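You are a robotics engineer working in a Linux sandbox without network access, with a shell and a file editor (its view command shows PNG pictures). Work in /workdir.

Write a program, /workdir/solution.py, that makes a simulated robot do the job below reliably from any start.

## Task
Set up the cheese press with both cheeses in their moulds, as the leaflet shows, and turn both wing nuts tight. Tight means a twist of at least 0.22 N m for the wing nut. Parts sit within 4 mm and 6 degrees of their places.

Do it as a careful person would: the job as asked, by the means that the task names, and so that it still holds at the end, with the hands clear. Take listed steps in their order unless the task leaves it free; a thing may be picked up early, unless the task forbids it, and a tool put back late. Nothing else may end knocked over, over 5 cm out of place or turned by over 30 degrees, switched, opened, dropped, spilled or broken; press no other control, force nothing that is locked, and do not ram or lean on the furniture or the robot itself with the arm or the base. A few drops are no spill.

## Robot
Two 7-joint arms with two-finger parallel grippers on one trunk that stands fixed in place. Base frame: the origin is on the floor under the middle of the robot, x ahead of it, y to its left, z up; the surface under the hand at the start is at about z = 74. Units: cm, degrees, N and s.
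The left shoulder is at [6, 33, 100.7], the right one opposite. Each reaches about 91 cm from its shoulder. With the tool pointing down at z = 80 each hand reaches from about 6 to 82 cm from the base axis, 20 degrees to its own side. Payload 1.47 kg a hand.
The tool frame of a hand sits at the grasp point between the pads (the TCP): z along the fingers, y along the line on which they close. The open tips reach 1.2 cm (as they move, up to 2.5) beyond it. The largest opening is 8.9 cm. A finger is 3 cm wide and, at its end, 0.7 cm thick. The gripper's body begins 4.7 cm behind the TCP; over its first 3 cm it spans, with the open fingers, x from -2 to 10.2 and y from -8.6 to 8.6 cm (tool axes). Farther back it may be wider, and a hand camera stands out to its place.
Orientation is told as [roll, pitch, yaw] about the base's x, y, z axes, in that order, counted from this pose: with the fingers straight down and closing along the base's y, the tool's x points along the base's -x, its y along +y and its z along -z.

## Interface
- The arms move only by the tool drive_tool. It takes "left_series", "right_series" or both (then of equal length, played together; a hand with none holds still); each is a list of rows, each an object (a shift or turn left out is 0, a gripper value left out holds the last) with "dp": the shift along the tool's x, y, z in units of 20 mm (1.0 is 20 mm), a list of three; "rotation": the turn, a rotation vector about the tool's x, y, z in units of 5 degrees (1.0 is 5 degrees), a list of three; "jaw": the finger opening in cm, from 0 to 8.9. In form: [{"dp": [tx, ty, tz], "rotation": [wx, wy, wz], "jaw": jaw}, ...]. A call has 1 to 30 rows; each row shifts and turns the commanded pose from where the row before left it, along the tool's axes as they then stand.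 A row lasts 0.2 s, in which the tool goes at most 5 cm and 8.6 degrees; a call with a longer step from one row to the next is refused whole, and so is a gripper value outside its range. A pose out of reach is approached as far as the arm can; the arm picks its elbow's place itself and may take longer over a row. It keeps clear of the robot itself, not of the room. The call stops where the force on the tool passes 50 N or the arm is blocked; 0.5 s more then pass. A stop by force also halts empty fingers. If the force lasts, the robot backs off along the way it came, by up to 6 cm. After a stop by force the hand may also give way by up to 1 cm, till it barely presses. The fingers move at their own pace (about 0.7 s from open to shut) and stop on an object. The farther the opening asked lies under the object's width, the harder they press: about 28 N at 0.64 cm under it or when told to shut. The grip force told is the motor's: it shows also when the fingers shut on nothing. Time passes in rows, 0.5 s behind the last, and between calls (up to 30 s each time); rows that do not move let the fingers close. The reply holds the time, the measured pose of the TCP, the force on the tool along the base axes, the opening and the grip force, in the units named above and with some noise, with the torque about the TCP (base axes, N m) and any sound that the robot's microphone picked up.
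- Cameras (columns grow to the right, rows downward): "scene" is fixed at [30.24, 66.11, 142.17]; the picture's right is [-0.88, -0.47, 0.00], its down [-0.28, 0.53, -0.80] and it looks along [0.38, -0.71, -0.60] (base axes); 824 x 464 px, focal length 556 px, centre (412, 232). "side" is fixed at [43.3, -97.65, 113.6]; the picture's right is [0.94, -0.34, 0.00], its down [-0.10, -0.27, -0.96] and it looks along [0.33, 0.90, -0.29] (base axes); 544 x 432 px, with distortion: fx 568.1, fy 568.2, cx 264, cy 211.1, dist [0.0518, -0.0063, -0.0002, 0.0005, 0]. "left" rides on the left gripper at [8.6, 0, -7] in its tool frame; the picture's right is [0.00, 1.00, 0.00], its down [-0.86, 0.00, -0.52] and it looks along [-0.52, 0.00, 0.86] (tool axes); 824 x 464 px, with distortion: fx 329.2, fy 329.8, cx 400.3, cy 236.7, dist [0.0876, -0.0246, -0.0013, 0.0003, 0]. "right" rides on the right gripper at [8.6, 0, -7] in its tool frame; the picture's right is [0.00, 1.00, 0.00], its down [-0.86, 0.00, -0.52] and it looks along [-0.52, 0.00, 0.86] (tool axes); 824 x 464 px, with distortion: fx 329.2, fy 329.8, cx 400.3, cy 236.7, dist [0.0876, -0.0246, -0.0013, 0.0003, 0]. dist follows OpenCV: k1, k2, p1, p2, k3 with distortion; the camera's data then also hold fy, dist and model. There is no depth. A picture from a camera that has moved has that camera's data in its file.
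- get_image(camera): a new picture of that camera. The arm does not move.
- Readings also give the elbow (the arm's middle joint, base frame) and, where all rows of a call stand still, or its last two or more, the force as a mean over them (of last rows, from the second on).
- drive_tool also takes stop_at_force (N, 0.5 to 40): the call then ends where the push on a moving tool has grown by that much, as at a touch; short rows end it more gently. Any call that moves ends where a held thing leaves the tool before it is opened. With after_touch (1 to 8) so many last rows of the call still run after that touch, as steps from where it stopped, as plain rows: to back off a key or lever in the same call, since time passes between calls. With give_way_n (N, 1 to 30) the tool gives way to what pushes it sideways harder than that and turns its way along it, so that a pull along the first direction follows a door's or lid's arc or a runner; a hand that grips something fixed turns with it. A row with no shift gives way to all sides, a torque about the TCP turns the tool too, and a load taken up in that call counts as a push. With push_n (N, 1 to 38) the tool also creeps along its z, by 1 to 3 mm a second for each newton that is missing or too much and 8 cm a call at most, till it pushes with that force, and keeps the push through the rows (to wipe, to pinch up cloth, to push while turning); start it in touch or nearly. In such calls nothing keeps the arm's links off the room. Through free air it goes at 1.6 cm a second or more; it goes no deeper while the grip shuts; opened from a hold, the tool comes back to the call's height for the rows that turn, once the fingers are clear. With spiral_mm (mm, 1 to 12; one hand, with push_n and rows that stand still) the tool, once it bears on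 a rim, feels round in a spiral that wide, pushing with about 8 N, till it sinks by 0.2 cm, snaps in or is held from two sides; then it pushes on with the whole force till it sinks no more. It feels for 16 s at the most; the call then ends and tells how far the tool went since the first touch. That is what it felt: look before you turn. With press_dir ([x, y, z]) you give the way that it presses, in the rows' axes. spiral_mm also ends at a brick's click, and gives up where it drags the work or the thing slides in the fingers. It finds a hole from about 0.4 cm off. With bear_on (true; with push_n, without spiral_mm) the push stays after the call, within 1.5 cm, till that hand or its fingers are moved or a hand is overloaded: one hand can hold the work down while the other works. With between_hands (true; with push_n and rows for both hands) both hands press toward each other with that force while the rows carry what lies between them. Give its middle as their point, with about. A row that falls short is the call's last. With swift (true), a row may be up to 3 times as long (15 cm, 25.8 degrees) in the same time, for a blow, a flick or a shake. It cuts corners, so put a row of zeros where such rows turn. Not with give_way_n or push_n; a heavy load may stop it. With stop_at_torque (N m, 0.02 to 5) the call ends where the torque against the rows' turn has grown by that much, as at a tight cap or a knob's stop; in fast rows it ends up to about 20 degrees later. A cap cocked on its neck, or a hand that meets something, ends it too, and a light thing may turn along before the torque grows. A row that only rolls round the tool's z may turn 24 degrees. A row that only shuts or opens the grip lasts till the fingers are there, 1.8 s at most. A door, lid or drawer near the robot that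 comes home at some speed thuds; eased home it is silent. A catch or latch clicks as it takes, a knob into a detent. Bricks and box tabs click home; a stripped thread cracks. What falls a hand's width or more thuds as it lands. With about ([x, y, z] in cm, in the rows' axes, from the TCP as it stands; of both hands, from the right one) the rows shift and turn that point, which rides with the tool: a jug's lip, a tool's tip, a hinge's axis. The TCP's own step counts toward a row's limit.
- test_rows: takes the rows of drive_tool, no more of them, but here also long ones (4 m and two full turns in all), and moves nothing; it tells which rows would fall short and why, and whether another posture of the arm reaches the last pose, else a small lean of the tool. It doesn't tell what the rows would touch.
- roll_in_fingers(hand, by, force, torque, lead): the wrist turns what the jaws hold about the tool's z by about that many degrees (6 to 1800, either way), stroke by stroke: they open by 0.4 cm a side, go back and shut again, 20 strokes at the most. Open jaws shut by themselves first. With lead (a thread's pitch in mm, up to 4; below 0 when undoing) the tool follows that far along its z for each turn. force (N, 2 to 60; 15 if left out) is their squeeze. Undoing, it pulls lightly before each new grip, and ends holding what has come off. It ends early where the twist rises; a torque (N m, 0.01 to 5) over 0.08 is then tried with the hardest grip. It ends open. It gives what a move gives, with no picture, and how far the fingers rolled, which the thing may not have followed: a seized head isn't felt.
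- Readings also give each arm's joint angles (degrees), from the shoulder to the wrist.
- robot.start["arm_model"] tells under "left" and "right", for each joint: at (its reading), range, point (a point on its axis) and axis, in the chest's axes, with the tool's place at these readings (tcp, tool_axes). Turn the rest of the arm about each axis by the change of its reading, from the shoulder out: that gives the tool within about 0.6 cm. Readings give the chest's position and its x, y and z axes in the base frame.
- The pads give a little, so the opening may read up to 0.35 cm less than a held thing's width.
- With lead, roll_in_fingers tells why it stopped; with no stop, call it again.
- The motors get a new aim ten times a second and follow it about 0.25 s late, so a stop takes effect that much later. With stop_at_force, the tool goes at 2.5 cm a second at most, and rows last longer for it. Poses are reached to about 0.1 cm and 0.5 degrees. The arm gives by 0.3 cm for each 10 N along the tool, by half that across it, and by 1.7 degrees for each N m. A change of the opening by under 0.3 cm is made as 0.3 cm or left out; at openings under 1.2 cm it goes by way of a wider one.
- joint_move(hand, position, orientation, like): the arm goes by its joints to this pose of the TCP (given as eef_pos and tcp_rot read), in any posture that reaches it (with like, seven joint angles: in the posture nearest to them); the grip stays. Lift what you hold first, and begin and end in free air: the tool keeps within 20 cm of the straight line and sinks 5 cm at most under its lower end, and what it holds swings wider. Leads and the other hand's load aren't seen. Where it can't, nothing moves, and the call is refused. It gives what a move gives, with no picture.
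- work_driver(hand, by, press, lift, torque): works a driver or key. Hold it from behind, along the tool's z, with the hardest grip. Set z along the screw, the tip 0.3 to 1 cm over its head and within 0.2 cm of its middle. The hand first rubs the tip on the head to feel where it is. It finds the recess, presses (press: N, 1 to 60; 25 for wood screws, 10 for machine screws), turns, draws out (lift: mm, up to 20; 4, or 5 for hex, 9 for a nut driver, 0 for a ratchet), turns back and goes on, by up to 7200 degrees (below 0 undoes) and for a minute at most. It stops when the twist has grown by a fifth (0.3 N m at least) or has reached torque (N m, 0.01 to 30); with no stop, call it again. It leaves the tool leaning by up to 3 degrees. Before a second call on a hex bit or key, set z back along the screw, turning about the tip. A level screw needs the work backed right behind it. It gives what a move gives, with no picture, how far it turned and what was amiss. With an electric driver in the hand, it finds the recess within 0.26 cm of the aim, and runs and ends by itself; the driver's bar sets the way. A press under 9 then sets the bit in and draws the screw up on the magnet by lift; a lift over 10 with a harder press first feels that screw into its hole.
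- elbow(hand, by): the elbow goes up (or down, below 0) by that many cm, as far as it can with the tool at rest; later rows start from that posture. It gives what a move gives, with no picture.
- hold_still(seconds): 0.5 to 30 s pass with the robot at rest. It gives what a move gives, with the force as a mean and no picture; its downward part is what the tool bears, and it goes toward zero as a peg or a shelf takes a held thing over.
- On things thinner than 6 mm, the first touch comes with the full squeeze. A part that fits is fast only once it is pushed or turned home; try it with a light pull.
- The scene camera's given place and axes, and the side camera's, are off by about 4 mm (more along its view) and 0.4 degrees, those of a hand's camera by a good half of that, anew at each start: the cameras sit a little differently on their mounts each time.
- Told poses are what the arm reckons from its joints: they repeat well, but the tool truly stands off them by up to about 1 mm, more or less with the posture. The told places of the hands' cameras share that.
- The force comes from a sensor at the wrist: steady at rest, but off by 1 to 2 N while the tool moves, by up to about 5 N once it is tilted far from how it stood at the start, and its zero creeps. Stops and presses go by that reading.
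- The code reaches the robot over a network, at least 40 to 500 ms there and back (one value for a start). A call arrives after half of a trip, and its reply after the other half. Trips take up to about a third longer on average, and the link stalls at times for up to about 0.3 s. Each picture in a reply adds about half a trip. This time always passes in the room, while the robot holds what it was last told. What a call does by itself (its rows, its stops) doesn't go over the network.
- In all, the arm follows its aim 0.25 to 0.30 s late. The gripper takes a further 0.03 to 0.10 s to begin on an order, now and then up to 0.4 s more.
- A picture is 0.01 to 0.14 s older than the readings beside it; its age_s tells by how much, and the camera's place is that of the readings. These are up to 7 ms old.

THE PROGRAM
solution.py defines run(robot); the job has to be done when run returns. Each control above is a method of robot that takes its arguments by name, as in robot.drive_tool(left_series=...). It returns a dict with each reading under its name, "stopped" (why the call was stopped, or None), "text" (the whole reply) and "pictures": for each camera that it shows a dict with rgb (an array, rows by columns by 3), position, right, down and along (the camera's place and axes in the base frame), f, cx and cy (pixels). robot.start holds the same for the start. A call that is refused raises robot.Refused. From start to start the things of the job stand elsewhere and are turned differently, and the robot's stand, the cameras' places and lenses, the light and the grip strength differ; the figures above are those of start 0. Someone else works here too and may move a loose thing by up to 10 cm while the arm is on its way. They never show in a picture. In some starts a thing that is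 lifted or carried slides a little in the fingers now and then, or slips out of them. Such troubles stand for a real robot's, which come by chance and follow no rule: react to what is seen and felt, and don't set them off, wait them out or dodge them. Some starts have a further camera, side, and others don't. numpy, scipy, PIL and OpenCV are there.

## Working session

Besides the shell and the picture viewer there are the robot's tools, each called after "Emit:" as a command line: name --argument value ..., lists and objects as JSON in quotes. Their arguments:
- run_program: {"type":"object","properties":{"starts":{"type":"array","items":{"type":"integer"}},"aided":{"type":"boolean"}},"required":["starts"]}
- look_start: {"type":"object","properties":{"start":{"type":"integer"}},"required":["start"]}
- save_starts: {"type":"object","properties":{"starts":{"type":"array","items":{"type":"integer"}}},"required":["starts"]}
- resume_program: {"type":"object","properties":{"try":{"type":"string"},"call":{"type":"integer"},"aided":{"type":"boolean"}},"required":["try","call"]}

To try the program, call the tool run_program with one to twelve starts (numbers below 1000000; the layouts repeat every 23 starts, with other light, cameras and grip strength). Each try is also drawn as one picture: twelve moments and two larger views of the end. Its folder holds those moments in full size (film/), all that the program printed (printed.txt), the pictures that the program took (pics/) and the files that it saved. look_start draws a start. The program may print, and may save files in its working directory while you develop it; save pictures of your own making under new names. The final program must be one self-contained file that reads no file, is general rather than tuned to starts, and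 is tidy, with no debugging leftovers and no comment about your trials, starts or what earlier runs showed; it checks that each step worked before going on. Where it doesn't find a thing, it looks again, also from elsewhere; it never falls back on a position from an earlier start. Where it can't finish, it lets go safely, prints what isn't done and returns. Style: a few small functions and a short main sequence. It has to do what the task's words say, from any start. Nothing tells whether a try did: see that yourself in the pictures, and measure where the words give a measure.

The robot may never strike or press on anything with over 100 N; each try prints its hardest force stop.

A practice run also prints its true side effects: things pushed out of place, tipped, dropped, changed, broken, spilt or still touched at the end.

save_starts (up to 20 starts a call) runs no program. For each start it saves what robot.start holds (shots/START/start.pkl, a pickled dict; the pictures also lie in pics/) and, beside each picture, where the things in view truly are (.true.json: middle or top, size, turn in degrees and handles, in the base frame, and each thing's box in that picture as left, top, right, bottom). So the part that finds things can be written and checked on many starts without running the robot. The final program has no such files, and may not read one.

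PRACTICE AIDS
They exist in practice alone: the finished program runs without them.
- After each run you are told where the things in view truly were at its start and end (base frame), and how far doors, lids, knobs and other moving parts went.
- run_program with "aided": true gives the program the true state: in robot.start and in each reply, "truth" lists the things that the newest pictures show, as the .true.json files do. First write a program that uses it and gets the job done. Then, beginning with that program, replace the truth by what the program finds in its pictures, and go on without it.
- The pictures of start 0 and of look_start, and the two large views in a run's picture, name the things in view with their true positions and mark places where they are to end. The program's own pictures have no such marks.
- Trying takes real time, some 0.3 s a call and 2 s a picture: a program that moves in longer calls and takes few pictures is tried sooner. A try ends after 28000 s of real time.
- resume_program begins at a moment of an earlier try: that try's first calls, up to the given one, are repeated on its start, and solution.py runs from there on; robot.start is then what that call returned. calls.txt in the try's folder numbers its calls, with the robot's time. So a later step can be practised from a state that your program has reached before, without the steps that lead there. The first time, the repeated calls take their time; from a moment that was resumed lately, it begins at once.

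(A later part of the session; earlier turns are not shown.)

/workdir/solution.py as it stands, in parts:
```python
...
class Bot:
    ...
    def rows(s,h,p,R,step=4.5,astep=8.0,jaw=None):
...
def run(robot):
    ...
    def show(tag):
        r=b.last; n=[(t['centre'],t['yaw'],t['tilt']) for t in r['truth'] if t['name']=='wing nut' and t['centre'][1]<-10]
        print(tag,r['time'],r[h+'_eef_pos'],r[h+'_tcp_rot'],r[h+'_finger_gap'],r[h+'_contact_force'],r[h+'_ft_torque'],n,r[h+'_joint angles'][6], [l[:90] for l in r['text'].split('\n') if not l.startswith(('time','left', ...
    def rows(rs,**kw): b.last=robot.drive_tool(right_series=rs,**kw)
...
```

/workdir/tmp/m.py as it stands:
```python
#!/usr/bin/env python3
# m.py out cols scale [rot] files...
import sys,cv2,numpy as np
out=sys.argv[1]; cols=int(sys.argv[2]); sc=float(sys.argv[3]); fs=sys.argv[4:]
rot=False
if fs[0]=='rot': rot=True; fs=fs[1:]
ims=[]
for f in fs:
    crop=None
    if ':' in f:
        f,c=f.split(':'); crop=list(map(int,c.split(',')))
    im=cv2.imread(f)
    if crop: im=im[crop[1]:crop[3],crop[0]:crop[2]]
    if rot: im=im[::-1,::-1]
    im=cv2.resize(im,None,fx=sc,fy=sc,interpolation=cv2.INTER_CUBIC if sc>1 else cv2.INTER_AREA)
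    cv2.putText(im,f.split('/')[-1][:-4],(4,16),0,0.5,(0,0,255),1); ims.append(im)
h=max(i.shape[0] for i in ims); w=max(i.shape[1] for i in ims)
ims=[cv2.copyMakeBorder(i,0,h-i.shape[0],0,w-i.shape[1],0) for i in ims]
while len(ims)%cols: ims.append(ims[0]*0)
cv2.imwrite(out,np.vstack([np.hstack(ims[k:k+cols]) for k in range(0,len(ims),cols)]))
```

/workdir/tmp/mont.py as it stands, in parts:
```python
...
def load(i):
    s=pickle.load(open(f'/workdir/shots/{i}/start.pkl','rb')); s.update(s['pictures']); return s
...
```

```bash
cd /workdir; cat > src/10_geometry.py <<'E'
"""Sets up the cheese press as the leaflet shows and turns both wing nuts tight.

Units are cm, degrees, N and N m. A pose is a 4 x 4 matrix. A part's origin is the middle of its
underside, its z axis points up through it and its x axis runs along its length.
"""
from dataclasses import dataclass

import cv2
import numpy as np
from numpy.linalg import inv, norm
from scipy.spatial.transform import Rotation

X, Y, Z = np.eye(3)
TABLE = 74.0            # height of the table top
FINGERS_DOWN = np.diag([-1.0, 1.0, -1.0])       # the tool's axes at roll = pitch = yaw = 0


class Trouble(Exception):
    """A step did not work."""


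# ---------------------------------------------------------------- geometry

def unit(v):
    return v / norm(v, axis=-1, keepdims=True)


def shift(*v):
    pose = np.eye(4)
    pose[:3, 3] = np.hstack(v)
    return pose


def turn(axis, degrees=1.0):
    pose = np.eye(4)
    pose[:3, :3] = cv2.Rodrigues(np.radians(degrees) * np.asarray(axis, float))[0]
    return pose


def apply(pose, points):
    return points @ pose[:3, :3].T + pose[:3, 3]


def put(pose, point):
    """The same orientation at another point."""
    return shift(point - pose[:3, 3]) @ pose


def nudge(pose, step):
    """Shift by step[:3] and turn in place by step[3:], both along the base axes."""
    return put(turn(step[3:]) @ pose, pose[:3, 3] + step[:3])


def between(a, b):
    """The step that nudges pose a into pose b."""
    return np.r_[b[:3, 3] - a[:3, 3], Rotation.from_matrix(b[:3, :3] @ a[:3, :3].T).as_rotvec(degrees=True)]


def heading(v):
    return np.degrees(np.arctan2(v[1], v[0]))


def angle(u, v):
    return np.degrees(np.arctan2(norm(np.cross(u, v)), u @ v))


def pointing(azimuth, lean=0.0):
    """Fingers down and leaning toward the azimuth; the camera is on that side."""
    return turn(Z, azimuth) @ turn(Y, -lean) @ turn(X, 180)


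E
cat > src/20_shapes.py <<'E'
# ---------------------------------------------------------------- shapes

def circle(radius, z, x=0.0, corners=32):
    a = np.arange(corners) * 2 * np.pi / corners
    return np.c_[x + radius * np.cos(a), radius * np.sin(a), np.full(corners, z)]


def oblong(half_x, half_y, z, x=0.0, y=0.0):
    return np.array([[x + i * half_x, y + j * half_y, z] for i, j in ((1, 1), (-1, 1), (-1, -1), (1, -1))])


class Solid:
    """A convex solid through a stack of outlines. An edge is its two ends and its two faces' normals."""

    def __init__(self, *outlines):
        v = np.array(outlines, float)
        after = np.roll(v, -1, 1)
        self.middle = v.mean((0, 1))
        self.radius = norm(v - self.middle, axis=2).max()
        side = unit(np.cross(after[:-1] - v[:-1], v[1:] - v[:-1]))
        side *= np.sign(((v[:-1] - self.middle) * side).sum(-1, keepdims=True))
        up = unit(np.cross(v[0, 1] - v[0, 0], v[0, 2] - v[0, 1]))
        cap = np.broadcast_to(up * np.sign(up @ (v[-1, 0] - v[0, 0])), v[:1].shape)
        faces = np.concatenate([-cap, side, cap])
        self.edges = np.concatenate([np.stack([v, after, faces[:-1], faces[1:]], 2),
                                     np.stack([v[:-1], v[1:], np.roll(side, 1, 1), side], 2)]).reshape(-1, 4, 3)
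        self.normals = np.vstack([side.reshape(-1, 3), -cap[0, 0], cap[0, 0]])
        self.offsets = (self.normals * np.vstack([v[:-1].reshape(-1, 3), v[0, 0], v[-1, 0]])).sum(1)

    def distance(self, points):
        """How far the nearest point lies outside, at least."""
        points = points[norm(points - self.middle, axis=1) < self.radius + 3]
        return (points @ self.normals.T - self.offsets).max(1).min(initial=3.0)

    def hides(self, eye, points, grow):
        slope = (points - eye) @ self.normals.T
        cut = (self.offsets + grow - self.normals @ eye) / np.where(slope == 0, 1e-9, slope)
        return np.where(slope < 0, cut, 0).max(1) < np.where(slope >= 0, cut, 1).min(1)


def lathe(*profile, x=0.0, corners=32):
    return Solid(*[circle(radius, z, x, corners) for radius, z in profile])


def block(half_x, half_y, low, high, x=0.0, y=0.0):
    return Solid(oblong(half_x, half_y, low, x, y), oblong(half_x, half_y, high, x, y))


def drawn(points, facing=Z, closed=True):
    """Edges that lie in a face."""
    a = np.array(points, float)
    normal = np.broadcast_to(facing, a.shape)
    return np.stack([a, np.roll(a, -1, 0), normal, normal], 1)[:None if closed else -1]


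class Shape:
    """Solids, rims in their faces and dark lines on them, sampled along all edges."""

    def __init__(self, solids, rims=(), lines=(), spacing=0.3):
        self.solids = solids
        edges = np.concatenate([s.edges for s in solids] + list(rims) + list(lines))
        counts = np.maximum(1, np.round(norm(edges[:, 1] - edges[:, 0], axis=1) / spacing)).astype(int)
        index = np.repeat(np.arange(len(edges)), counts)
        start, end, self.face_a, self.face_b = edges[index].transpose(1, 0, 2)
        self.points = start + (end - start) * np.concatenate([(np.arange(n) + 0.5) / n for n in counts])[:, None]
        self.tangents = unit(end - start)
        self.dark = index >= len(edges) - sum(map(len, lines))
        bend = (self.face_a * self.face_b).sum(1)
        self.sharp = (bend < 0.5) | (bend > 0.999999)

    def hides(self, eye, points, grow):
        return np.any([s.hides(eye, points, grow) for s in self.solids], 0)

    def seen_from(self, eye):
        """Indices of the samples that show as edges."""
        a, b = (((eye - self.points) * face).sum(1) > 0 for face in (self.face_a, self.face_b))
        index = np.flatnonzero((a != b) | (a & b & self.sharp))
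        return index[~self.hides(eye, self.points[index], -0.02)]


BOTH = (-1, 1)
BED_TOP, BOARD_TOP, ROD_TOP, ROD_X, RING_X = 2.7, 0.95, 15.1, 11.6, 4.8
WING = np.array([[0.8, 0.25], [1.45, 0.4], [2.2, 1.25], [2.3, 2.05], [2.0, 2.4], [1.35, 2.3], [0.8, 1.3]])
SHAPES = {
    "slate": Shape([block(42, 17, 0, 0.9)], spacing=1.0),
    "leaflet": Shape([Solid(oblong(20, 0.1, 0.3), oblong(20, 0.1, 26.3, y=-15))], spacing=1.0),
    "bed": Shape([block(13.7, 6, 0, BED_TOP)]
                 + [block(0.285, 2, BED_TOP, 3.2, i * 9.18) for i in BOTH]
                 + [block(1, 0.285, BED_TOP, 3.2, i * 6.5, j * 4.17) for i in BOTH for j in BOTH]
                 + [lathe((0.4, BED_TOP), (0.4, 14.95), (0.28, ROD_TOP), x=i * ROD_X, corners=16) for i in BOTH]),
    "drain board": Shape([block(8.8, 3.8, 0, BOARD_TOP), block(0.6, 2.4, BOARD_TOP, 3.8)],
                         [drawn(circle(r, 1.6, i * RING_X)) for i in BOTH for r in (3.5, 3.12)],
                         [drawn([[i * RING_X + k * half, j * y, BOARD_TOP] for k in BOTH], closed=False)
                          for i in BOTH for j in BOTH for y, half in ((0.6, 2.4), (1.8, 1.9))]),
    "cheese": Shape([lathe((2.15, 0), (2.45, 0.3), (2.45, 3.3), (2.15, 3.6))]),
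    "mould": Shape([lathe((2.9, 0), (2.9, 5.6))], [drawn(circle(2.55, 5.6)), drawn(circle(2.55, 0), -Z)]),
    "follower": Shape([lathe((2.3, 0), (2.5, 0.2), (2.5, 1.2)), lathe((1.2, 1.2), (1.2, 4.8))]),
    "bar": Shape([block(13.6, 1.6, 0, 1.6)], [drawn(circle(0.46, 1.6, i * ROD_X, 16)) for i in BOTH]),
    "wing nut": Shape([lathe((0.9, 0), (0.9, 1.3), corners=24)]
                      + [Solid(*[np.insert(WING * [i, 1], 1, j * 0.25, 1) for j in BOTH]) for i in BOTH],
                      [drawn(circle(0.42, 0, corners=12), -Z), drawn(circle(0.42, 1.3, corners=12))], spacing=0.15),
}


def tip_reach(opening):
    """How far the fingertips stand beyond the TCP."""
    return np.sqrt(5.5 ** 2 - (opening / 2 - 0.9) ** 2) - 3.0


def hand_boxes(opening):
    """The gripper in its tool frame, as (low corner, high corner)."""
    y, tip = opening / 2, tip_reach(opening)
    side = [((-1.5, y, tip - 1), (1.5, y + 0.65, tip)), ((-1.5, y, tip - 4.2), (1.5, y + 1.3, tip - 1)),
            ((-1.4, y, tip - 6.2), (1.4, y + 2.6, tip - 4.2)), ((-0.7, y, -8.5), (0.7, 5.4 + 0.74 * y, tip - 5.8))]
    return side + [((a[0], -b[1], a[2]), (b[0], -a[1], b[2])) for a, b in side] + [
        ((-2.6, -5.1, -8), (2.6, 5.1, -4.7)), ((-3.7, -5.1, -15.5), (3.7, 5.1, -8)),
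        ((-5.7, -1.6, -12.2), (-3.5, 1.6, -8.2)), ((7.3, -1.3, -10.2), (10.6, 1.3, -6.5)),
        ((3.3, -1.3, -13), (9, 1.3, -10)), ((-4.3, -4.3, -25), (4.3, 4.3, -15.5))]


def hand_points(opening):
    """Points over the gripper's surface."""
    points = []
    for low, high in hand_boxes(opening):
        grid = np.stack(np.meshgrid(*[np.linspace(a, b, int((b - a) / 0.7) + 2) for a, b in zip(low, high)]), -1)
        points.append(grid[((grid == low) | (grid == high)).any(-1)])
    return np.vstack(points)


E
cat > src/40_arm.py <<'E'
# ---------------------------------------------------------------- arms

class Arm:
    """One arm: its readings, its kinematics and its moves."""
    reading = {}        # the robot's latest reply, shared by both arms

    def __init__(self, robot, side):
        model, chest = robot.start["arm_model"][side], np.array(robot.start["chest position"])
        self.robot, self.side, self.sign = robot, side, 1 if side == "left" else -1
        self.home, self.limits = np.array(model["at"]), np.array(model["range"]) + [4, -4]
        self.limits[3, 0] = 27          # short of a straight elbow
        self.pivots, self.axes = np.array(model["point"]) + chest, unit(np.array(model["axis"]))
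        self.home_pose = shift(chest + model["tcp"])
        self.home_pose[:3, :3] = np.transpose(model["tool_axes"])
        self.mount = np.eye(4)          # how the camera sits off its told place
        Arm.reading = robot.start

    def read(self, name):
        return np.array(Arm.reading[f"{self.side}_{name}"], float)

    @property
    def pose(self):
        pose = shift(self.read("eef_pos"))
        pose[:3, :3] = Rotation.from_euler("xyz", self.read("tcp_rot"), degrees=True).as_matrix() @ FINGERS_DOWN
        return pose

    @property
    def gap(self):
        return float(self.read("finger_gap"))

    def bearing(self, point):
        return heading(point - self.pivots[0])

    def forward(self, joints):
        """The tool's pose and the pivots and axes of the joints."""
        pose, pivots, axes = np.eye(4), [], []
        for pivot, axis, change in zip(self.pivots, self.axes, joints - self.home):
            pivots.append(apply(pose, pivot))
            axes.append(pose[:3, :3] @ axis)
            pose = pose @ shift(pivot) @ turn(axis, change) @ shift(-pivot)
        return pose @ self.home_pose, np.array(pivots), np.array(axes)

    def posture(self, goal, joints=None):
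        """Joint angles with the elbow up that reach the goal, or None."""
        if joints is None:
            bearing = self.bearing(goal[:3, 3])
            twist = (heading(np.cross(Z, goal[:3, 1])) - bearing + 180) % 360 - 180
            joints = np.array([-self.sign * bearing, 15, 0, 100, 0, 50, self.sign * twist])
        ease = np.array([1, 1, 0.3, 1, 1, 1, 1])
        for _ in range(40):
            joints = np.clip(joints, *self.limits.T)
            pose, pivots, axes = self.forward(joints)
            error = between(pose, goal) * [1, 1, 1, 0.35, 0.35, 0.35]
            if norm(error) < 0.02:
                return joints
            slope = np.vstack([np.cross(axes, pose[:3, 3] - pivots).T, 20 * axes.T]) * ease
            step = np.degrees(slope.T @ np.linalg.solve(slope @ slope.T + np.eye(6), error)) * ease
            joints = joints + step * min(1, 25 / abs(step).max())
        return None

    def swing(self, goal):
        """Goes through free air by the joints."""
        joints = self.posture(goal)
        if joints is None:
            raise Trouble("a pose is out of reach")
        angles = Rotation.from_matrix(goal[:3, :3] @ FINGERS_DOWN).as_euler("xyz", degrees=True)
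        try:
            Arm.reading = self.robot.joint_move(hand=self.side, position=goal[:3, 3].tolist(),
                                                orientation=angles.tolist(), like=joints.tolist())
        except self.robot.Refused as refusal:
            raise Trouble(f"a move was refused: {refusal}")

    def play(self, rows, **options):
        """Plays rows; tells whether they were stopped."""
        for first in range(0, len(rows), 30):
            Arm.reading = self.robot.drive_tool(**{f"{self.side}_series": rows[first:first + 30]}, **options)
            if Arm.reading["stopped"]:
                return True
        return False

    def line(self, goal, step=2.5, **options):
        """Goes straight to the goal, step cm a row; tells whether it was stopped."""
        start = self.pose
        way = between(start, goal)
        count = int(max(norm(way[:3]) / step, norm(way[3:]) / 6)) + 1
        axes = [nudge(start, way * i / count)[:3, :3] for i in range(count)]
        return self.play([{"dp": (way[:3] @ a / count / 2).tolist(), "rotation": (way[3:] @ a / count / 5).tolist()}
                          for a in axes] + [STILL], **options)

    def jaws(self, opening):
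        self.play([{"jaw": float(np.clip(opening, 0, 8.9))}])


STILL = {"dp": [0.0, 0.0, 0.0]}


E
cat > dev/collect.py <<'E'
import pickle, time
def camera_over(point, azimuth, lean, distance):
    tool = pointing(azimuth, lean)
    ray = tool[:3, :3] @ np.array([-np.sin(np.radians(26)), 0, np.cos(np.radians(26))])
    return put(tool, point - distance * ray - tool[:3, :3] @ [8.6, 0, -7])
def run(robot):
    arms = [Arm(robot, s) for s in ("left", "right")]; log = []
    t0=time.time()
    def snap(arm, tag):
        arm.play([STILL])
        p = robot.get_image(camera=arm.side)["pictures"][arm.side]
        log.append(dict(tag=tag, side=arm.side, pic=dict(p), tool=arm.pose, gap=arm.gap, truth=Arm.reading["truth"]))
    def go(arm, T):
        try: arm.swing(T)
        except Trouble as e: print(arm.side, T[:3, 3].round(), e); return False
        d = between(arm.pose, T)
        if norm(d[:3]) > .5 or Arm.reading["stopped"]: print("off", d.round(1), Arm.reading["stopped"])
        return True
    park = lambda a: put(pointing(0, 0), np.array([36, 42 * a.sign, 106.]))
    things = lambda n: [t for t in Arm.reading["truth"] if t["name"] == n]
    for a in arms: go(a, park(a))
    for a in arms:
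        s = a.sign
        for x, y, az in ((48, 30, 0), (48, 8, 0), (64, 10, -45), (66, 30, 50)):
            if go(a, camera_over(np.array([x, s * y, TABLE]), s * az, 30, 40)): snap(a, "survey")
        bed = np.array(things("press bed")[0]["centre"]); bed[2] = 77.6
        for daz, lean in ((-75, 15), (0, 45), (75, 15)):
            if go(a, camera_over(bed, a.bearing(bed) + daz, lean, 28)): snap(a, "bed")
        for n in things("wing nut"):
            c = np.array(n["centre"])
            if c[1] * s < 0: continue
            for daz, lean, D in ((0, 26, 21), (-70 * s, 45, 21)):
                if go(a, camera_over(c, a.bearing(c) + daz, lean, D)): snap(a, "nut")
            if go(a, put(pointing(90 * s, 0), c + [0, 0, 7])): snap(a, "nut")
            a.line(shift(0, 0, 18) @ a.pose)
        for name in ("small round cheese", "cheese mould", "follower", "press bar"):
            c = np.array(max(things(name), key=lambda t: (t["tilt"], t["centre"][0]))["centre"])
            if c[1] * s > 0 and go(a, camera_over(c, a.bearing(c), 28, 27)): snap(a, name)
        go(a, park(a))
    pickle.dump(log, open("log.pkl", "wb")); print(len(log), Arm.reading["time"], time.time()-t0)
E
cat src/10_geometry.py src/20_shapes.py src/40_arm.py dev/collect.py > solution.py
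python3 - <<'E'
import pickle,time,numpy as np
exec(open('solution.py').read())
class R: start=pickle.load(open('shots/0/start.pkl','rb'))
for side in ('left','right'):
    a=Arm(R,side); s=a.sign
    t=time.time()
    for x, y, az in ((48, 30, 0), (48, 8, 0), (64, 10, -45), (66, 30, 50),(68,-10,-100),(68,0,60),(40,0,120)):
        T=camera_over(np.array([x, s * y, TABLE]), s * az, 30, 40); q=a.posture(T); print(side,T[:3,3].round(1),None if q is None else q.round())
    print(time.time()-t, len(hand_points(5)))
E
```

```text
left [ 41.3  30.  103.5] [  6. -49.   0. 156.  -4.  43.   9.]
left [ 41.3   8.  103.5] [ 43. -25.   0. 138. -28.  47.  59.]
left [ 59.2  14.8 103.5] [ 14.  -1.   0. 117.  23.  40. -45.]
left [ 61.7  24.8 103.5] [ 19.   7.  -1. 104. -32.  61.  82.]
left [ 69.2  -3.4 103.5] None
left [ 64.6  -5.8 103.5] None
left [ 43.4  -5.8 103.5] None
0.042654991149902344 3804
right [ 41.3 -30.  103.5] [  6. -49.   0. 156.  -4.  43.   9.]
right [ 41.3  -8.  103.5] [ 43. -25.   0. 138. -28.  47.  59.]
right [ 59.2 -14.8 103.5] [ 15.  -1.   0. 117.  23.  40. -45.]
right [ 61.7 -24.8 103.5] [ 19.   7.  -1. 104. -32.  61.  82.]
right [ 69.2   3.4 103.5] None
right [ 64.6   5.8 103.5] None
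right [ 43.4   5.8 103.5] None
0.04032492637634277 3804
```

Emit:
run_program --starts '[1,15]' --aided true

```text
start 1: the program ran to its end; ended at 120 s after 78 calls; force stops 0; side effects: none; picture: runs/009_start1/film.png
truly, at the start (base frame, cm): press bed middle [64.0, 0.5, 82.4], turned -90.0 degrees; drain board middle [44.7, -0.9, 76.8], turned 111.0 degrees; cheese mould middle [67.7, 22.2, 77.7], turned 50.0 degrees; small round cheese middle [59.0, 21.5, 76.7], turned -90.0 degrees; follower middle [72.5, -18.5, 77.3], turned 73.0 degrees; cheese mould middle [71.6, 36.5, 77.7], turned 169.0 degrees; small round cheese middle [59.0, 38.2, 76.7], turned -76.0 degrees; follower middle [60.0, -19.5, 77.3], turned -90.0 degrees; press bar middle [66.0, -34.9, 75.7], turned 154.0 degrees; wing nut middle [51.0, 33.5, 75.8], turned -142.0 degrees; wing nut middle [42.3, -16.1, 75.0], turned -72.0 degrees; cheese press parts board middle [60.5, 0.5, 74.4], turned -90.0 degrees
truly, at the end (base frame, cm): press bed middle [64.0, 0.5, 82.4], turned -90.0 degrees; drain board middle [44.7, -0.9, 76.8], turned 111.0 degrees; cheese mould middle [67.7, 22.2, 77.7], turned 50.0 degrees; small round cheese middle [59.0, 21.5, 76.7], turned -90.0 degrees; follower middle [72.5, -18.5, 77.3], turned 73.0 degrees; cheese mould middle [71.6, 36.5, 77.7], turned 169.0 degrees; small round cheese middle [59.0, 38.2, 76.7], turned -76.0 degrees; follower middle [60.0, -19.5, 77.3], turned -90.0 degrees; press bar middle [66.0, -34.9, 75.7], turned 154.0 degrees; wing nut middle [51.0, 33.5, 75.8], turned -142.0 degrees; wing nut middle [42.3, -16.1, 75.0], turned -72.0 degrees; sponge middle [53.5, -65.5, 89.6]; coffee bean beaker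 middle [39.0, -75.0, 92.0], turned 90.0 degrees
24 119.8 106.43119549751282

start 15: the program ran to its end; ended at 102 s after 72 calls; force stops 0; side effects: none; picture: runs/009_start15/film.png
truly, at the start (base frame, cm): press bed middle [69.0, -9.5, 82.4], turned -90.0 degrees; drain board middle [53.5, -13.2, 76.8], turned 97.0 degrees; cheese mould middle [74.5, 11.5, 77.7], turned -90.0 degrees; small round cheese middle [64.0, 11.5, 76.7], turned -90.0 degrees; follower middle [73.8, -28.3, 77.3], turned -49.0 degrees; cheese mould middle [81.8, 20.5, 77.7], turned 94.0 degrees; small round cheese middle [65.5, 19.2, 76.7], turned 80.0 degrees; follower middle [65.0, -29.5, 77.3], turned -90.0 degrees; press bar middle [69.1, -38.3, 75.7], turned 0.0 degrees; wing nut middle [47.9, 10.4, 75.0], turned 82.0 degrees; wing nut middle [44.8, -20.7, 74.9], turned -9.0 degrees
truly, at the end (base frame, cm): press bed middle [69.0, -9.5, 82.4], turned -90.0 degrees; drain board middle [53.5, -13.2, 76.8], turned 97.0 degrees; cheese mould middle [74.5, 11.5, 77.7], turned -90.0 degrees; small round cheese middle [64.0, 11.5, 76.7], turned -90.0 degrees; follower middle [73.8, -28.3, 77.3], turned -49.0 degrees; cheese mould middle [81.8, 20.5, 77.7], turned 94.0 degrees; small round cheese middle [65.5, 19.2, 76.7], turned 80.0 degrees; follower middle [65.0, -29.5, 77.3], turned -90.0 degrees; press bar middle [69.1, -38.3, 75.7], turned 0.0 degrees; wing nut middle [47.9, 10.4, 75.0], turned 82.0 degrees; wing nut middle [44.8, -20.7, 74.9], turned -9.0 degrees; sponge middle [58.5, -75.5, 89.6]
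left [69. -8. 96.] a pose is out of reach
left [ 68. -10.  96.] a pose is out of reach
22 101.5 93.05584692955017
```

```bash
cd /workdir; python3 tmp/m.py tmp/a.png 4 0.5 $(ls runs/009_start1/pics/*.png | grep -v 000_)
```

```text
(no output)
```

View /workdir/tmp/a.png

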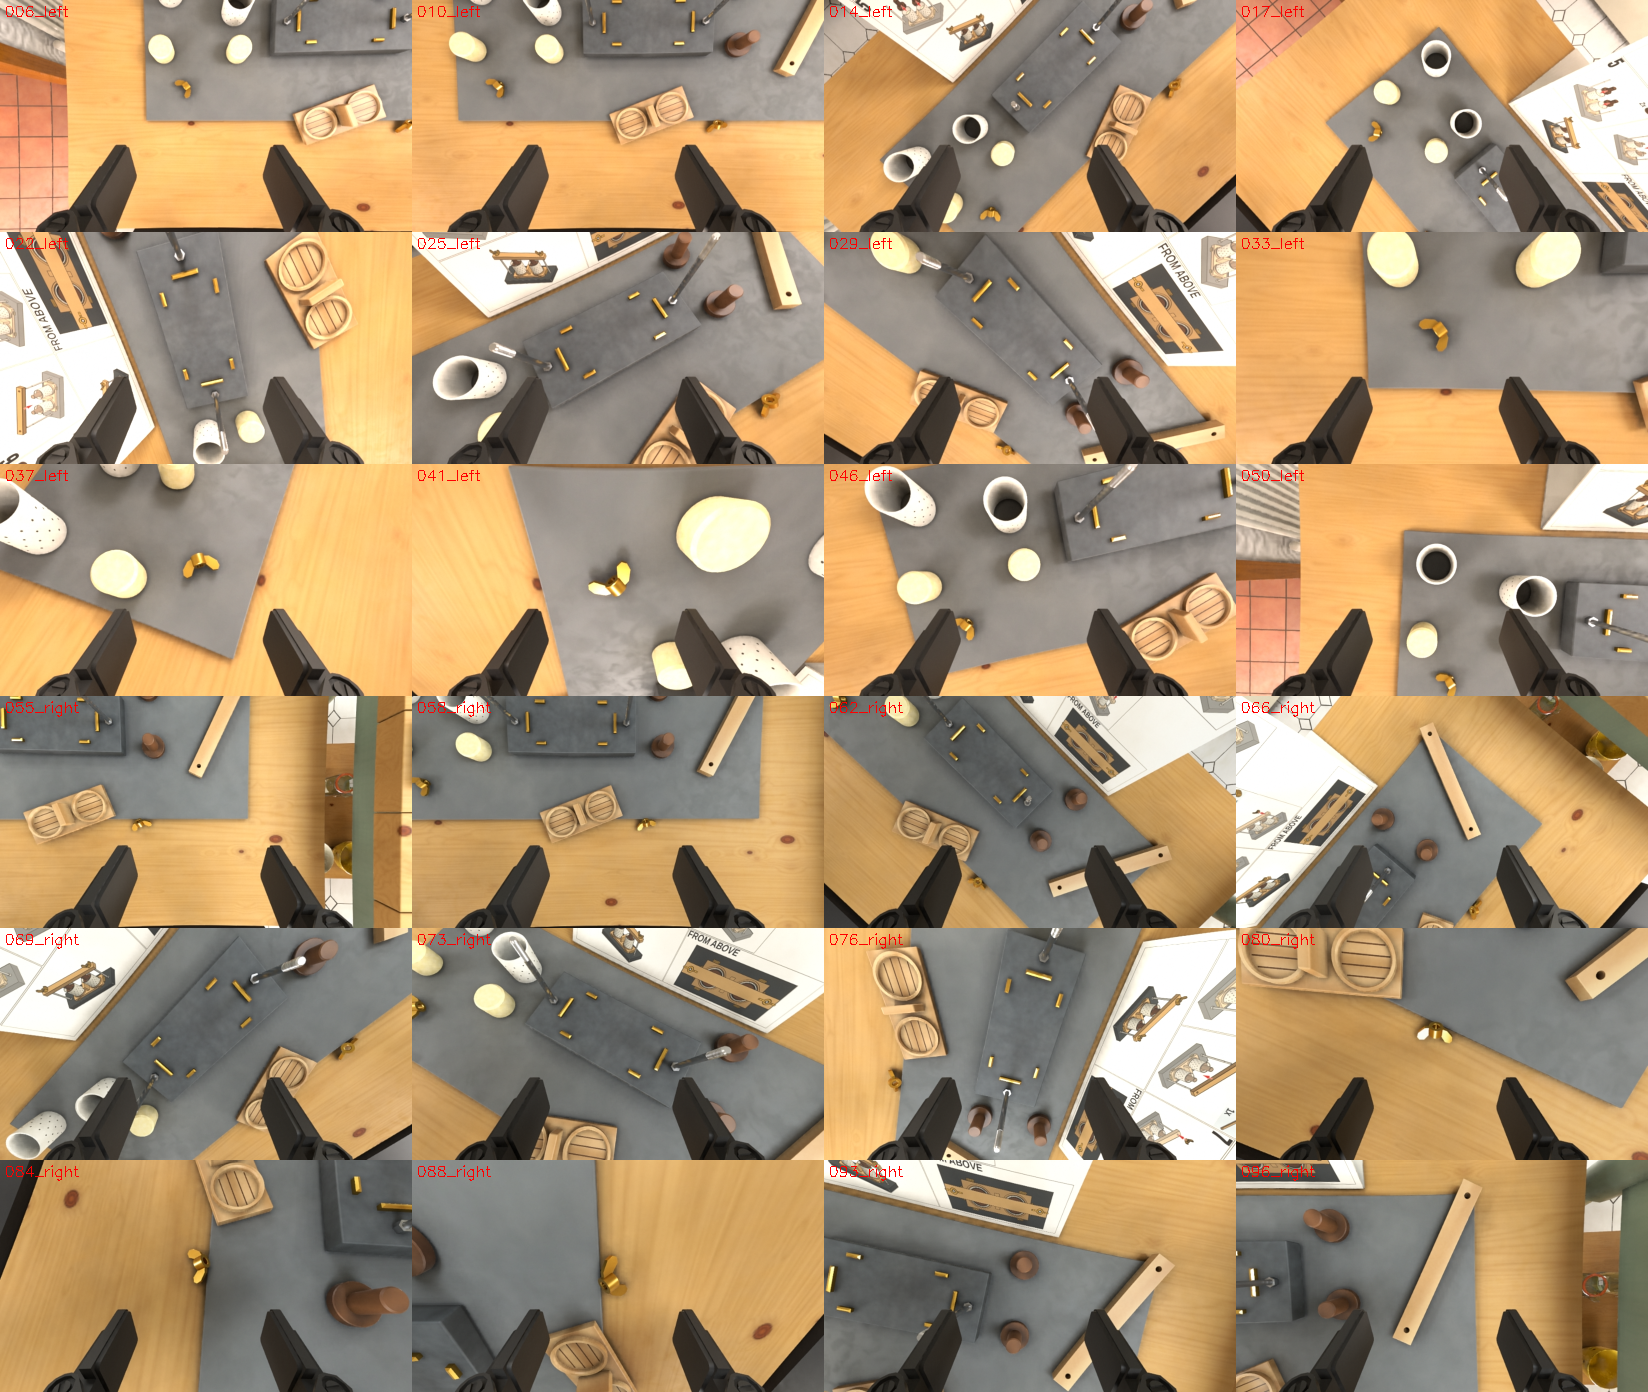

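```bash
cd /workdir; sed -i 's/((48, 30, 0), (48, 8, 0)/((51, 32, 0), (51, 8, 0)/' dev/collect.py; cat src/10_geometry.py src/20_shapes.py src/40_arm.py dev/collect.py > solution.py
```

```text
(no output)
```

Emit:
run_program --starts '[3,4,5,6,10,12,14,17,19,20,21]' --aided true

```text
start 3: the program ran to its end; ended at 113 s after 78 calls; force stops 0; side effects: none; picture: runs/010_start3/film.png
truly, at the start (base frame, cm): press bed middle [62.2, -10.4, 82.4], turned -92.0 degrees; drain board middle [45.4, -3.7, 76.8], turned -155.0 degrees; cheese mould middle [69.8, 10.6, 77.7], turned 77.0 degrees; small round cheese middle [61.5, 8.0, 76.7], turned 90.0 degrees; follower middle [69.3, -30.3, 77.3], turned -71.0 degrees; cheese mould middle [78.2, 22.3, 77.4], turned 149.0 degrees; small round cheese middle [61.0, 19.9, 76.7], turned 76.0 degrees; follower middle [57.5, -30.3, 77.3], turned -92.0 degrees; press bar middle [63.5, -46.9, 75.7], turned -32.0 degrees; wing nut middle [52.7, 13.7, 75.8], turned -122.0 degrees; wing nut middle [49.8, -31.5, 75.8], turned 102.0 degrees; cheese press parts board middle [58.7, -10.3, 74.4], turned -92.0 degrees
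truly, at the end (base frame, cm): press bed middle [62.2, -10.4, 82.4], turned -92.0 degrees; drain board middle [45.4, -3.7, 76.8], turned -155.0 degrees; cheese mould middle [69.8, 10.6, 77.7], turned 77.0 degrees; small round cheese middle [61.5, 8.0, 76.7], turned 90.0 degrees; follower middle [69.3, -30.3, 77.3], turned -71.0 degrees; cheese mould middle [78.2, 22.3, 77.4], turned 149.0 degrees; small round cheese middle [61.0, 19.9, 76.7], turned 76.0 degrees; follower middle [57.5, -30.3, 77.3], turned -92.0 degrees; press bar middle [63.5, -46.9, 75.7], turned -32.0 degrees; wing nut middle [52.7, 13.7, 75.8], turned -122.0 degrees; wing nut middle [49.8, -31.5, 75.8], turned 102.0 degrees; sponge middle [53.5, -75.5, 89.6]
24 113.3 114.2239179611206

start 4: the program ran to its end; ended at 104 s after 75 calls; force stops 0; side effects: none; picture: runs/010_start4/film.png
truly, at the start (base frame, cm): press bed middle [62.7, -9.8, 82.4], turned -89.0 degrees; drain board middle [45.0, -5.5, 76.8], turned 17.0 degrees; cheese mould middle [67.2, 10.0, 77.7], turned -56.0 degrees; small round cheese middle [58.4, 10.8, 76.7], turned -73.0 degrees; follower middle [70.1, -29.8, 77.3], turned -35.0 degrees; cheese mould middle [75.1, 21.4, 77.7], turned -95.0 degrees; small round cheese middle [66.8, 28.2, 76.7], turned 14.0 degrees; follower middle [59.1, -29.9, 77.3], turned -89.0 degrees; press bar middle [59.0, -49.0, 75.7], turned 134.0 degrees; wing nut middle [46.4, 17.4, 75.8], turned -147.0 degrees; wing nut middle [40.7, -33.2, 74.9], turned -148.0 degrees; cheese press parts board middle [59.2, -9.8, 74.4], turned -89.0 degrees
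truly, at the end (base frame, cm): press bed middle [62.7, -9.8, 82.4], turned -89.0 degrees; drain board middle [45.0, -5.5, 76.8], turned 17.0 degrees; cheese mould middle [67.2, 10.0, 77.7], turned -56.0 degrees; small round cheese middle [58.4, 10.8, 76.7], turned -73.0 degrees; follower middle [70.1, -29.8, 77.3], turned -35.0 degrees; cheese mould middle [75.1, 21.4, 77.7], turned -95.0 degrees; small round cheese middle [66.8, 28.2, 76.7], turned 14.0 degrees; follower middle [59.1, -29.9, 77.3], turned -89.0 degrees; press bar middle [59.0, -49.0, 75.7], turned 134.0 degrees; wing nut middle [46.4, 17.4, 75.8], turned -147.0 degrees; wing nut middle [40.7, -33.2, 74.9], turned -148.0 degrees; sponge middle [53.5, -75.5, 89.6]
right [ 36. -33.  86.] a pose is out of reach
23 103.7 106.4002468585968

start 5: the program ran to its end; ended at 132 s after 72 calls; force stops 0; side effects: none; picture: runs/010_start5/film.png
truly, at the start (base frame, cm): press bed middle [69.0, 0.5, 82.4], turned -90.0 degrees; drain board middle [48.1, 19.3, 76.8], turned 9.0 degrees; cheese mould middle [72.9, 20.5, 77.7], turned 52.0 degrees; small round cheese middle [63.6, 19.8, 76.7], turned -19.0 degrees; follower middle [75.1, -18.1, 77.3], turned 46.0 degrees; cheese mould middle [80.8, 29.6, 77.7], turned -19.0 degrees; small round cheese middle [64.0, 31.0, 76.7], turned -90.0 degrees; follower middle [65.0, -19.5, 77.3], turned -90.0 degrees; press bar middle [69.9, -38.2, 75.7], turned -81.0 degrees; wing nut middle [58.6, 38.3, 75.8], turned 18.0 degrees; wing nut middle [55.3, -23.1, 75.8], turned -45.0 degrees; cheese press parts board middle [65.5, 0.5, 74.4], turned -90.0 degrees
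truly, at the end (base frame, cm): press bed middle [69.0, 0.5, 82.4], turned -90.0 degrees; drain board middle [48.1, 19.3, 76.8], turned 9.0 degrees; cheese mould middle [72.9, 20.5, 77.7], turned 52.0 degrees; small round cheese middle [63.6, 19.8, 76.7], turned -19.0 degrees; follower middle [75.1, -18.1, 77.3], turned 46.0 degrees; cheese mould middle [80.8, 29.6, 77.7], turned -19.0 degrees; small round cheese middle [64.0, 31.0, 76.7], turned -90.0 degrees; follower middle [65.0, -19.5, 77.3], turned -90.0 degrees; press bar middle [69.9, -38.2, 75.7], turned -81.0 degrees; wing nut middle [58.6, 38.3, 75.8], turned 18.0 degrees; wing nut middle [55.3, -23.1, 75.8], turned -45.0 degrees; sponge middle [58.5, -65.5, 89.6]; coffee bean beaker middle [44.0, -75.0, 92.0], turned 90.0 degrees
right [68.  1. 96.] a pose is out of reach
right [69. -1. 96.] a pose is out of reach
22 131.6 122.71732640266418

start 6: the program ran to its end; ended at 100 s after 72 calls; force stops 0; side effects: none; picture: runs/010_start6/film.png
truly, at the start (base frame, cm): press bed middle [69.0, 5.5, 82.4], turned -90.0 degrees; drain board middle [50.7, -2.8, 76.8], turned 167.0 degrees; cheese mould middle [74.5, 26.5, 77.7], turned -90.0 degrees; small round cheese middle [64.0, 26.5, 76.7], turned -90.0 degrees; follower middle [74.5, -14.5, 77.3], turned -90.0 degrees; cheese mould middle [83.9, 33.8, 77.4], turned -36.0 degrees; small round cheese middle [73.2, 39.3, 76.7], turned 158.0 degrees; follower middle [63.2, -15.6, 77.3], turned 126.0 degrees; press bar middle [69.5, -26.7, 75.7], turned -8.0 degrees; wing nut middle [52.1, 15.9, 75.8], turned -59.0 degrees; wing nut middle [49.1, -14.6, 75.8], turned -24.0 degrees; cheese press parts board middle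 [65.5, 5.5, 74.4], turned -90.0 degrees
truly, at the end (base frame, cm): press bed middle [69.0, 5.5, 82.4], turned -90.0 degrees; drain board middle [50.7, -2.8, 76.8], turned 167.0 degrees; cheese mould middle [74.5, 26.5, 77.7], turned -90.0 degrees; small round cheese middle [64.0, 26.5, 76.7], turned -90.0 degrees; follower middle [74.5, -14.5, 77.3], turned -90.0 degrees; cheese mould middle [83.9, 33.8, 77.4], turned -36.0 degrees; small round cheese middle [73.2, 39.3, 76.7], turned 158.0 degrees; follower middle [63.2, -15.6, 77.3], turned 126.0 degrees; press bar middle [69.5, -26.7, 75.7], turned -8.0 degrees; wing nut middle [52.1, 15.9, 75.8], turned -59.0 degrees; wing nut middle [49.1, -14.6, 75.8], turned -24.0 degrees; coffee bean beaker middle [44.0, -70.0, 92.0], turned 90.0 degrees; sponge middle [58.5, -60.5, 89.6]
right [68.  6. 96.] a pose is out of reach
right [69.  4. 96.] a pose is out of reach
22 100.2 103.71306252479553

start 10: the program ran to its end; ended at 120 s after 78 calls; force stops 0; side effects: none; picture: runs/010_start10/film.png
truly, at the start (base frame, cm): press bed middle [63.1, -0.1, 82.4], turned -90.0 degrees; drain board middle [47.8, 27.3, 76.8], turned -79.0 degrees; cheese mould middle [68.5, 20.9, 77.7], turned -90.0 degrees; small round cheese middle [58.0, 20.8, 76.7], turned -90.0 degrees; follower middle [71.1, -18.6, 77.3], turned -62.0 degrees; cheese mould middle [74.0, 38.3, 77.7], turned -68.0 degrees; small round cheese middle [65.8, 35.1, 76.7], turned 178.0 degrees; follower middle [59.2, -20.1, 77.3], turned -90.0 degrees; press bar middle [64.3, -34.5, 75.7], turned -163.0 degrees; wing nut middle [41.3, -9.7, 74.9], turned 135.0 degrees; wing nut middle [42.8, -22.0, 75.8], turned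 -31.0 degrees; cheese press parts board middle [59.6, -0.1, 74.4], turned -90.0 degrees; sponge middle [53.5, -65.5, 89.6]
truly, at the end (base frame, cm): press bed middle [63.1, -0.1, 82.4], turned -90.0 degrees; drain board middle [47.8, 27.3, 76.8], turned -79.0 degrees; cheese mould middle [68.5, 20.9, 77.7], turned -90.0 degrees; small round cheese middle [58.0, 20.8, 76.7], turned -90.0 degrees; follower middle [71.1, -18.6, 77.3], turned -62.0 degrees; cheese mould middle [74.0, 38.3, 77.7], turned -68.0 degrees; small round cheese middle [65.8, 35.1, 76.7], turned 178.0 degrees; follower middle [59.2, -20.1, 77.3], turned -90.0 degrees; press bar middle [64.3, -34.5, 75.7], turned -163.0 degrees; wing nut middle [41.3, -9.7, 74.9], turned 135.0 degrees; wing nut middle [42.8, -22.0, 75.8], turned -31.0 degrees; sponge middle [53.5, -65.5, 89.6]; coffee bean beaker middle [39.0, -75.0, 92.0], turned 90.0 degrees
24 119.7 118.53148317337036

start 12: the program ran to its end; ended at 111 s after 75 calls; force stops 0; side effects: none; picture: runs/010_start12/film.png
truly, at the start (base frame, cm): press bed middle [64.0, -4.5, 82.4], turned -90.0 degrees; drain board middle [47.1, 5.7, 76.8], turned -174.0 degrees; cheese mould middle [68.4, 14.1, 77.7], turned 1.0 degrees; small round cheese middle [59.0, 16.5, 76.7], turned -90.0 degrees; follower middle [71.3, -25.5, 77.3], turned -70.0 degrees; cheese mould middle [67.5, 34.0, 77.7], turned 137.0 degrees; small round cheese middle [78.3, 26.6, 76.5], turned 168.0 degrees; follower middle [57.6, -22.8, 77.3], turned 71.0 degrees; press bar middle [60.5, -34.5, 75.7], turned 0.0 degrees; wing nut middle [42.5, 19.8, 74.9], turned 12.0 degrees; wing nut middle [40.7, -21.7, 74.9], turned -14.0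 degrees; cheese press parts board middle [60.5, -4.5, 74.4], turned -90.0 degrees
truly, at the end (base frame, cm): press bed middle [64.1, -4.5, 82.4], turned -90.0 degrees; drain board middle [47.1, 5.7, 76.8], turned -174.0 degrees; cheese mould middle [68.4, 14.1, 77.7], turned 1.0 degrees; small round cheese middle [59.0, 16.5, 76.7], turned -90.0 degrees; follower middle [71.3, -25.5, 77.3], turned -70.0 degrees; cheese mould middle [67.5, 34.0, 77.7], turned 137.0 degrees; small round cheese middle [78.3, 26.6, 76.5], turned 168.0 degrees; follower middle [57.6, -22.8, 77.3], turned 71.0 degrees; press bar middle [60.5, -34.5, 75.7], turned 0.0 degrees; wing nut middle [42.5, 19.8, 74.9], turned 12.0 degrees; wing nut middle [40.7, -21.7, 74.9], turned -14.0 degrees; sponge middle [53.5, -70.5, 89.6]; coffee bean beaker middle [39.0, -80.0, 92.0], turned 90.0 degrees
right [ 36. -23.  86.] a pose is out of reach
23 110.5 104.96914935112

start 14: the program ran to its end; ended at 116 s after 78 calls; force stops 0; side effects: none; picture: runs/010_start14/film.png
truly, at the start (base frame, cm): press bed middle [67.1, -3.4, 82.4], turned -103.0 degrees; drain board middle [43.8, -13.2, 76.8], turned 166.0 degrees; cheese mould middle [69.5, 16.5, 77.7], turned -90.0 degrees; small round cheese middle [59.0, 16.5, 76.7], turned -90.0 degrees; follower middle [69.5, -24.5, 77.3], turned -90.0 degrees; cheese mould middle [77.0, 30.2, 77.7], turned -142.0 degrees; small round cheese middle [61.4, 28.6, 76.7], turned -177.0 degrees; follower middle [58.3, -22.5, 77.3], turned 94.0 degrees; press bar middle [59.3, -42.6, 75.7], turned 103.0 degrees; wing nut middle [51.9, 2.8, 75.8], turned 148.0 degrees; wing nut middle [48.5, -2.8, 75.8], turned -179.0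 degrees; cheese press parts board middle [60.5, -4.5, 74.4], turned -90.0 degrees
truly, at the end (base frame, cm): press bed middle [67.1, -3.4, 82.4], turned -103.0 degrees; drain board middle [43.8, -13.2, 76.8], turned 166.0 degrees; cheese mould middle [69.5, 16.5, 77.7], turned -90.0 degrees; small round cheese middle [59.0, 16.5, 76.7], turned -90.0 degrees; follower middle [69.5, -24.5, 77.3], turned -90.0 degrees; cheese mould middle [77.0, 30.2, 77.7], turned -142.0 degrees; small round cheese middle [61.4, 28.6, 76.7], turned -177.0 degrees; follower middle [58.3, -22.5, 77.3], turned 94.0 degrees; press bar middle [59.3, -42.6, 75.7], turned 103.0 degrees; wing nut middle [51.9, 2.8, 75.8], turned 148.0 degrees; wing nut middle [48.5, -2.8, 75.8], turned -179.0 degrees; sponge middle [53.5, -70.5, 89.6]
24 115.7 115.78372073173523

start 17: the program ran to its end; ended at 136 s after 75 calls; force stops 0; side effects: none; picture: runs/010_start17/film.png
truly, at the start (base frame, cm): press bed middle [66.2, 0.7, 82.4], turned 104.0 degrees; drain board middle [46.1, -0.7, 76.8], turned 92.0 degrees; cheese mould middle [69.1, 21.5, 77.7], turned -91.0 degrees; small round cheese middle [58.6, 21.7, 76.7], turned -91.0 degrees; follower middle [68.5, -19.5, 77.3], turned -91.0 degrees; cheese mould middle [78.3, 30.8, 77.5], turned -89.0 degrees; small round cheese middle [61.4, 35.9, 76.7], turned 127.0 degrees; follower middle [59.0, -19.4, 77.3], turned -91.0 degrees; press bar middle [66.5, -33.5, 75.7], turned -148.0 degrees; wing nut middle [41.2, 22.8, 74.9], turned 130.0 degrees; wing nut middle [41.4, -12.8, 74.9], turned -13.0 degrees; coffee bean beaker middle [39.0, -75.0, 92.0], turned 90.0 degrees; sponge middle [53.5, -65.5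, 89.6]; cheese press parts board middle [59.8, 0.6, 74.4], turned -91.0 degrees
truly, at the end (base frame, cm): press bed middle [66.2, 0.7, 82.4], turned 104.0 degrees; drain board middle [46.1, -0.7, 76.8], turned 92.0 degrees; cheese mould middle [69.1, 21.5, 77.7], turned -91.0 degrees; small round cheese middle [58.6, 21.7, 76.7], turned -91.0 degrees; follower middle [68.5, -19.5, 77.3], turned -91.0 degrees; cheese mould middle [78.3, 30.8, 77.5], turned -89.0 degrees; small round cheese middle [61.4, 35.9, 76.7], turned 127.0 degrees; follower middle [59.0, -19.4, 77.3], turned -91.0 degrees; press bar middle [66.5, -33.5, 75.7], turned -148.0 degrees; wing nut middle [41.2, 22.8, 74.9], turned 130.0 degrees; wing nut middle [41.4, -12.8, 74.9], turned -13.0 degrees; sponge middle [53.5, -65.5, 89.6]; coffee bean beaker middle [39.0, -75.0, 92.0], turned 90.0 degrees
left [37. 24. 86.] a pose is out of reach
23 136.3 125.93457341194153

start 19: the program ran to its end; ended at 118 s after 72 calls; force stops 0; side effects: none; picture: runs/010_start19/film.png
truly, at the start (base frame, cm): press bed middle [67.9, 5.3, 82.4], turned -91.0 degrees; drain board middle [54.4, 5.5, 76.8], turned -91.0 degrees; cheese mould middle [76.7, 24.0, 77.7], turned 109.0 degrees; small round cheese middle [63.1, 26.4, 76.7], turned -91.0 degrees; follower middle [73.1, -14.8, 77.3], turned -91.0 degrees; cheese mould middle [72.0, 44.2, 77.7], turned 39.0 degrees; small round cheese middle [71.0, 34.6, 76.7], turned -146.0 degrees; follower middle [63.6, -14.7, 77.3], turned -91.0 degrees; press bar middle [64.7, -27.8, 75.7], turned 0.0 degrees; wing nut middle [55.2, 35.3, 75.8], turned -177.0 degrees; wing nut middle [45.6, -5.6, 74.9], turned -57.0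 degrees
truly, at the end (base frame, cm): press bed middle [67.9, 5.3, 82.4], turned -91.0 degrees; drain board middle [54.4, 5.5, 76.8], turned -91.0 degrees; cheese mould middle [76.7, 24.0, 77.7], turned 109.0 degrees; small round cheese middle [63.1, 26.4, 76.7], turned -91.0 degrees; follower middle [73.1, -14.8, 77.3], turned -91.0 degrees; cheese mould middle [72.0, 44.2, 77.7], turned 39.0 degrees; small round cheese middle [71.0, 34.6, 76.7], turned -146.0 degrees; follower middle [63.6, -14.7, 77.3], turned -91.0 degrees; press bar middle [64.7, -27.8, 75.7], turned 0.0 degrees; wing nut middle [55.2, 35.3, 75.8], turned -177.0 degrees; wing nut middle [45.6, -5.6, 74.9], turned -57.0 degrees; coffee bean beaker middle [44.0, -70.0, 92.0], turned 90.0 degrees; sponge middle [58.5, -60.5, 89.6]
right [67.  6. 96.] a pose is out of reach
right [68.  4. 96.] a pose is out of reach
22 117.9 111.60232305526733

start 20: the program ran to its end; ended at 114 s after 72 calls; force stops 0; side effects: none; picture: runs/010_start20/film.png
truly, at the start (base frame, cm): press bed middle [64.2, 11.4, 82.4], turned -93.0 degrees; drain board middle [50.5, 10.5, 76.8], turned -90.0 degrees; cheese mould middle [73.6, 30.7, 77.7], turned -1.0 degrees; small round cheese middle [59.0, 31.5, 76.7], turned -90.0 degrees; follower middle [69.4, -7.2, 77.3], turned -15.0 degrees; cheese mould middle [74.6, 41.9, 77.7], turned -25.0 degrees; small round cheese middle [58.0, 43.5, 76.7], turned 11.0 degrees; follower middle [60.0, -9.5, 77.3], turned -90.0 degrees; press bar middle [63.6, -27.3, 75.7], turned 13.0 degrees; wing nut middle [53.9, -3.1, 75.8], turned 105.0 degrees; wing nut middle [45.1, -10.6, 75.8], turned 5.0 degrees; cheese press parts board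 middle [60.5, 10.5, 74.4], turned -90.0 degrees
truly, at the end (base frame, cm): press bed middle [64.2, 11.4, 82.4], turned -92.0 degrees; drain board middle [50.5, 10.5, 76.8], turned -90.0 degrees; cheese mould middle [73.6, 30.7, 77.7], turned -1.0 degrees; small round cheese middle [59.0, 31.5, 76.7], turned -90.0 degrees; follower middle [69.4, -7.2, 77.3], turned -15.0 degrees; cheese mould middle [74.6, 41.9, 77.7], turned -25.0 degrees; small round cheese middle [58.0, 43.5, 76.7], turned 11.0 degrees; follower middle [60.0, -9.5, 77.3], turned -90.0 degrees; press bar middle [63.6, -27.3, 75.7], turned 13.0 degrees; wing nut middle [52.6, -12.6, 75.8], turned 92.0 degrees; wing nut middle [45.4, -10.5, 75.8], turned 5.0 degrees; coffee bean beaker middle [39.0, -65.0, 92.0], turned 90.0 degrees; sponge middle [53.5, -55.5, 89.6]
right [63. 12. 96.] a pose is out of reach
right [65. 10. 96.] a pose is out of reach
22 113.5 108.83123350143433

start 21: the program ran to its end; ended at 119 s after 78 calls; force stops 0; side effects: none; picture: runs/010_start21/film.png
truly, at the start (base frame, cm): press bed middle [62.1, -4.6, 82.4], turned 79.0 degrees; drain board middle [40.9, -13.7, 76.6], turned -2.0 degrees; cheese mould middle [71.0, 17.1, 77.7], turned -151.0 degrees; small round cheese middle [59.0, 16.5, 76.7], turned -90.0 degrees; follower middle [68.0, -24.1, 77.3], turned -69.0 degrees; cheese mould middle [72.6, 27.8, 77.7], turned 48.0 degrees; small round cheese middle [61.4, 32.5, 76.7], turned 13.0 degrees; follower middle [60.0, -24.5, 77.3], turned -90.0 degrees; press bar middle [65.5, -35.4, 75.7], turned -17.0 degrees; wing nut middle [39.6, 12.5, 74.9], turned -86.0 degrees; wing nut middle [47.0, -29.3, 75.8], turned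 9.0 degrees; cheese press parts board middle [60.5, -4.5, 74.4], turned -90.0 degrees; sponge middle [53.5, -70.5, 89.6]
truly, at the end (base frame, cm): press bed middle [62.1, -4.6, 82.4], turned 79.0 degrees; drain board middle [40.9, -13.7, 76.6], turned -2.0 degrees; cheese mould middle [71.0, 17.1, 77.7], turned -151.0 degrees; small round cheese middle [59.0, 16.5, 76.7], turned -90.0 degrees; follower middle [68.0, -24.1, 77.3], turned -69.0 degrees; cheese mould middle [72.6, 27.8, 77.7], turned 48.0 degrees; small round cheese middle [61.4, 32.5, 76.7], turned 13.0 degrees; follower middle [60.0, -24.5, 77.3], turned -90.0 degrees; press bar middle [65.5, -35.4, 75.7], turned -17.0 degrees; wing nut middle [39.6, 12.5, 74.9], turned -86.0 degrees; wing nut middle [47.0, -29.3, 75.8], turned 9.0 degrees; sponge middle [53.5, -70.5, 89.6]; coffee bean beaker middle [39.0, -80.0, 92.0], turned 90.0 degrees
24 119.1 115.27146553993225
```

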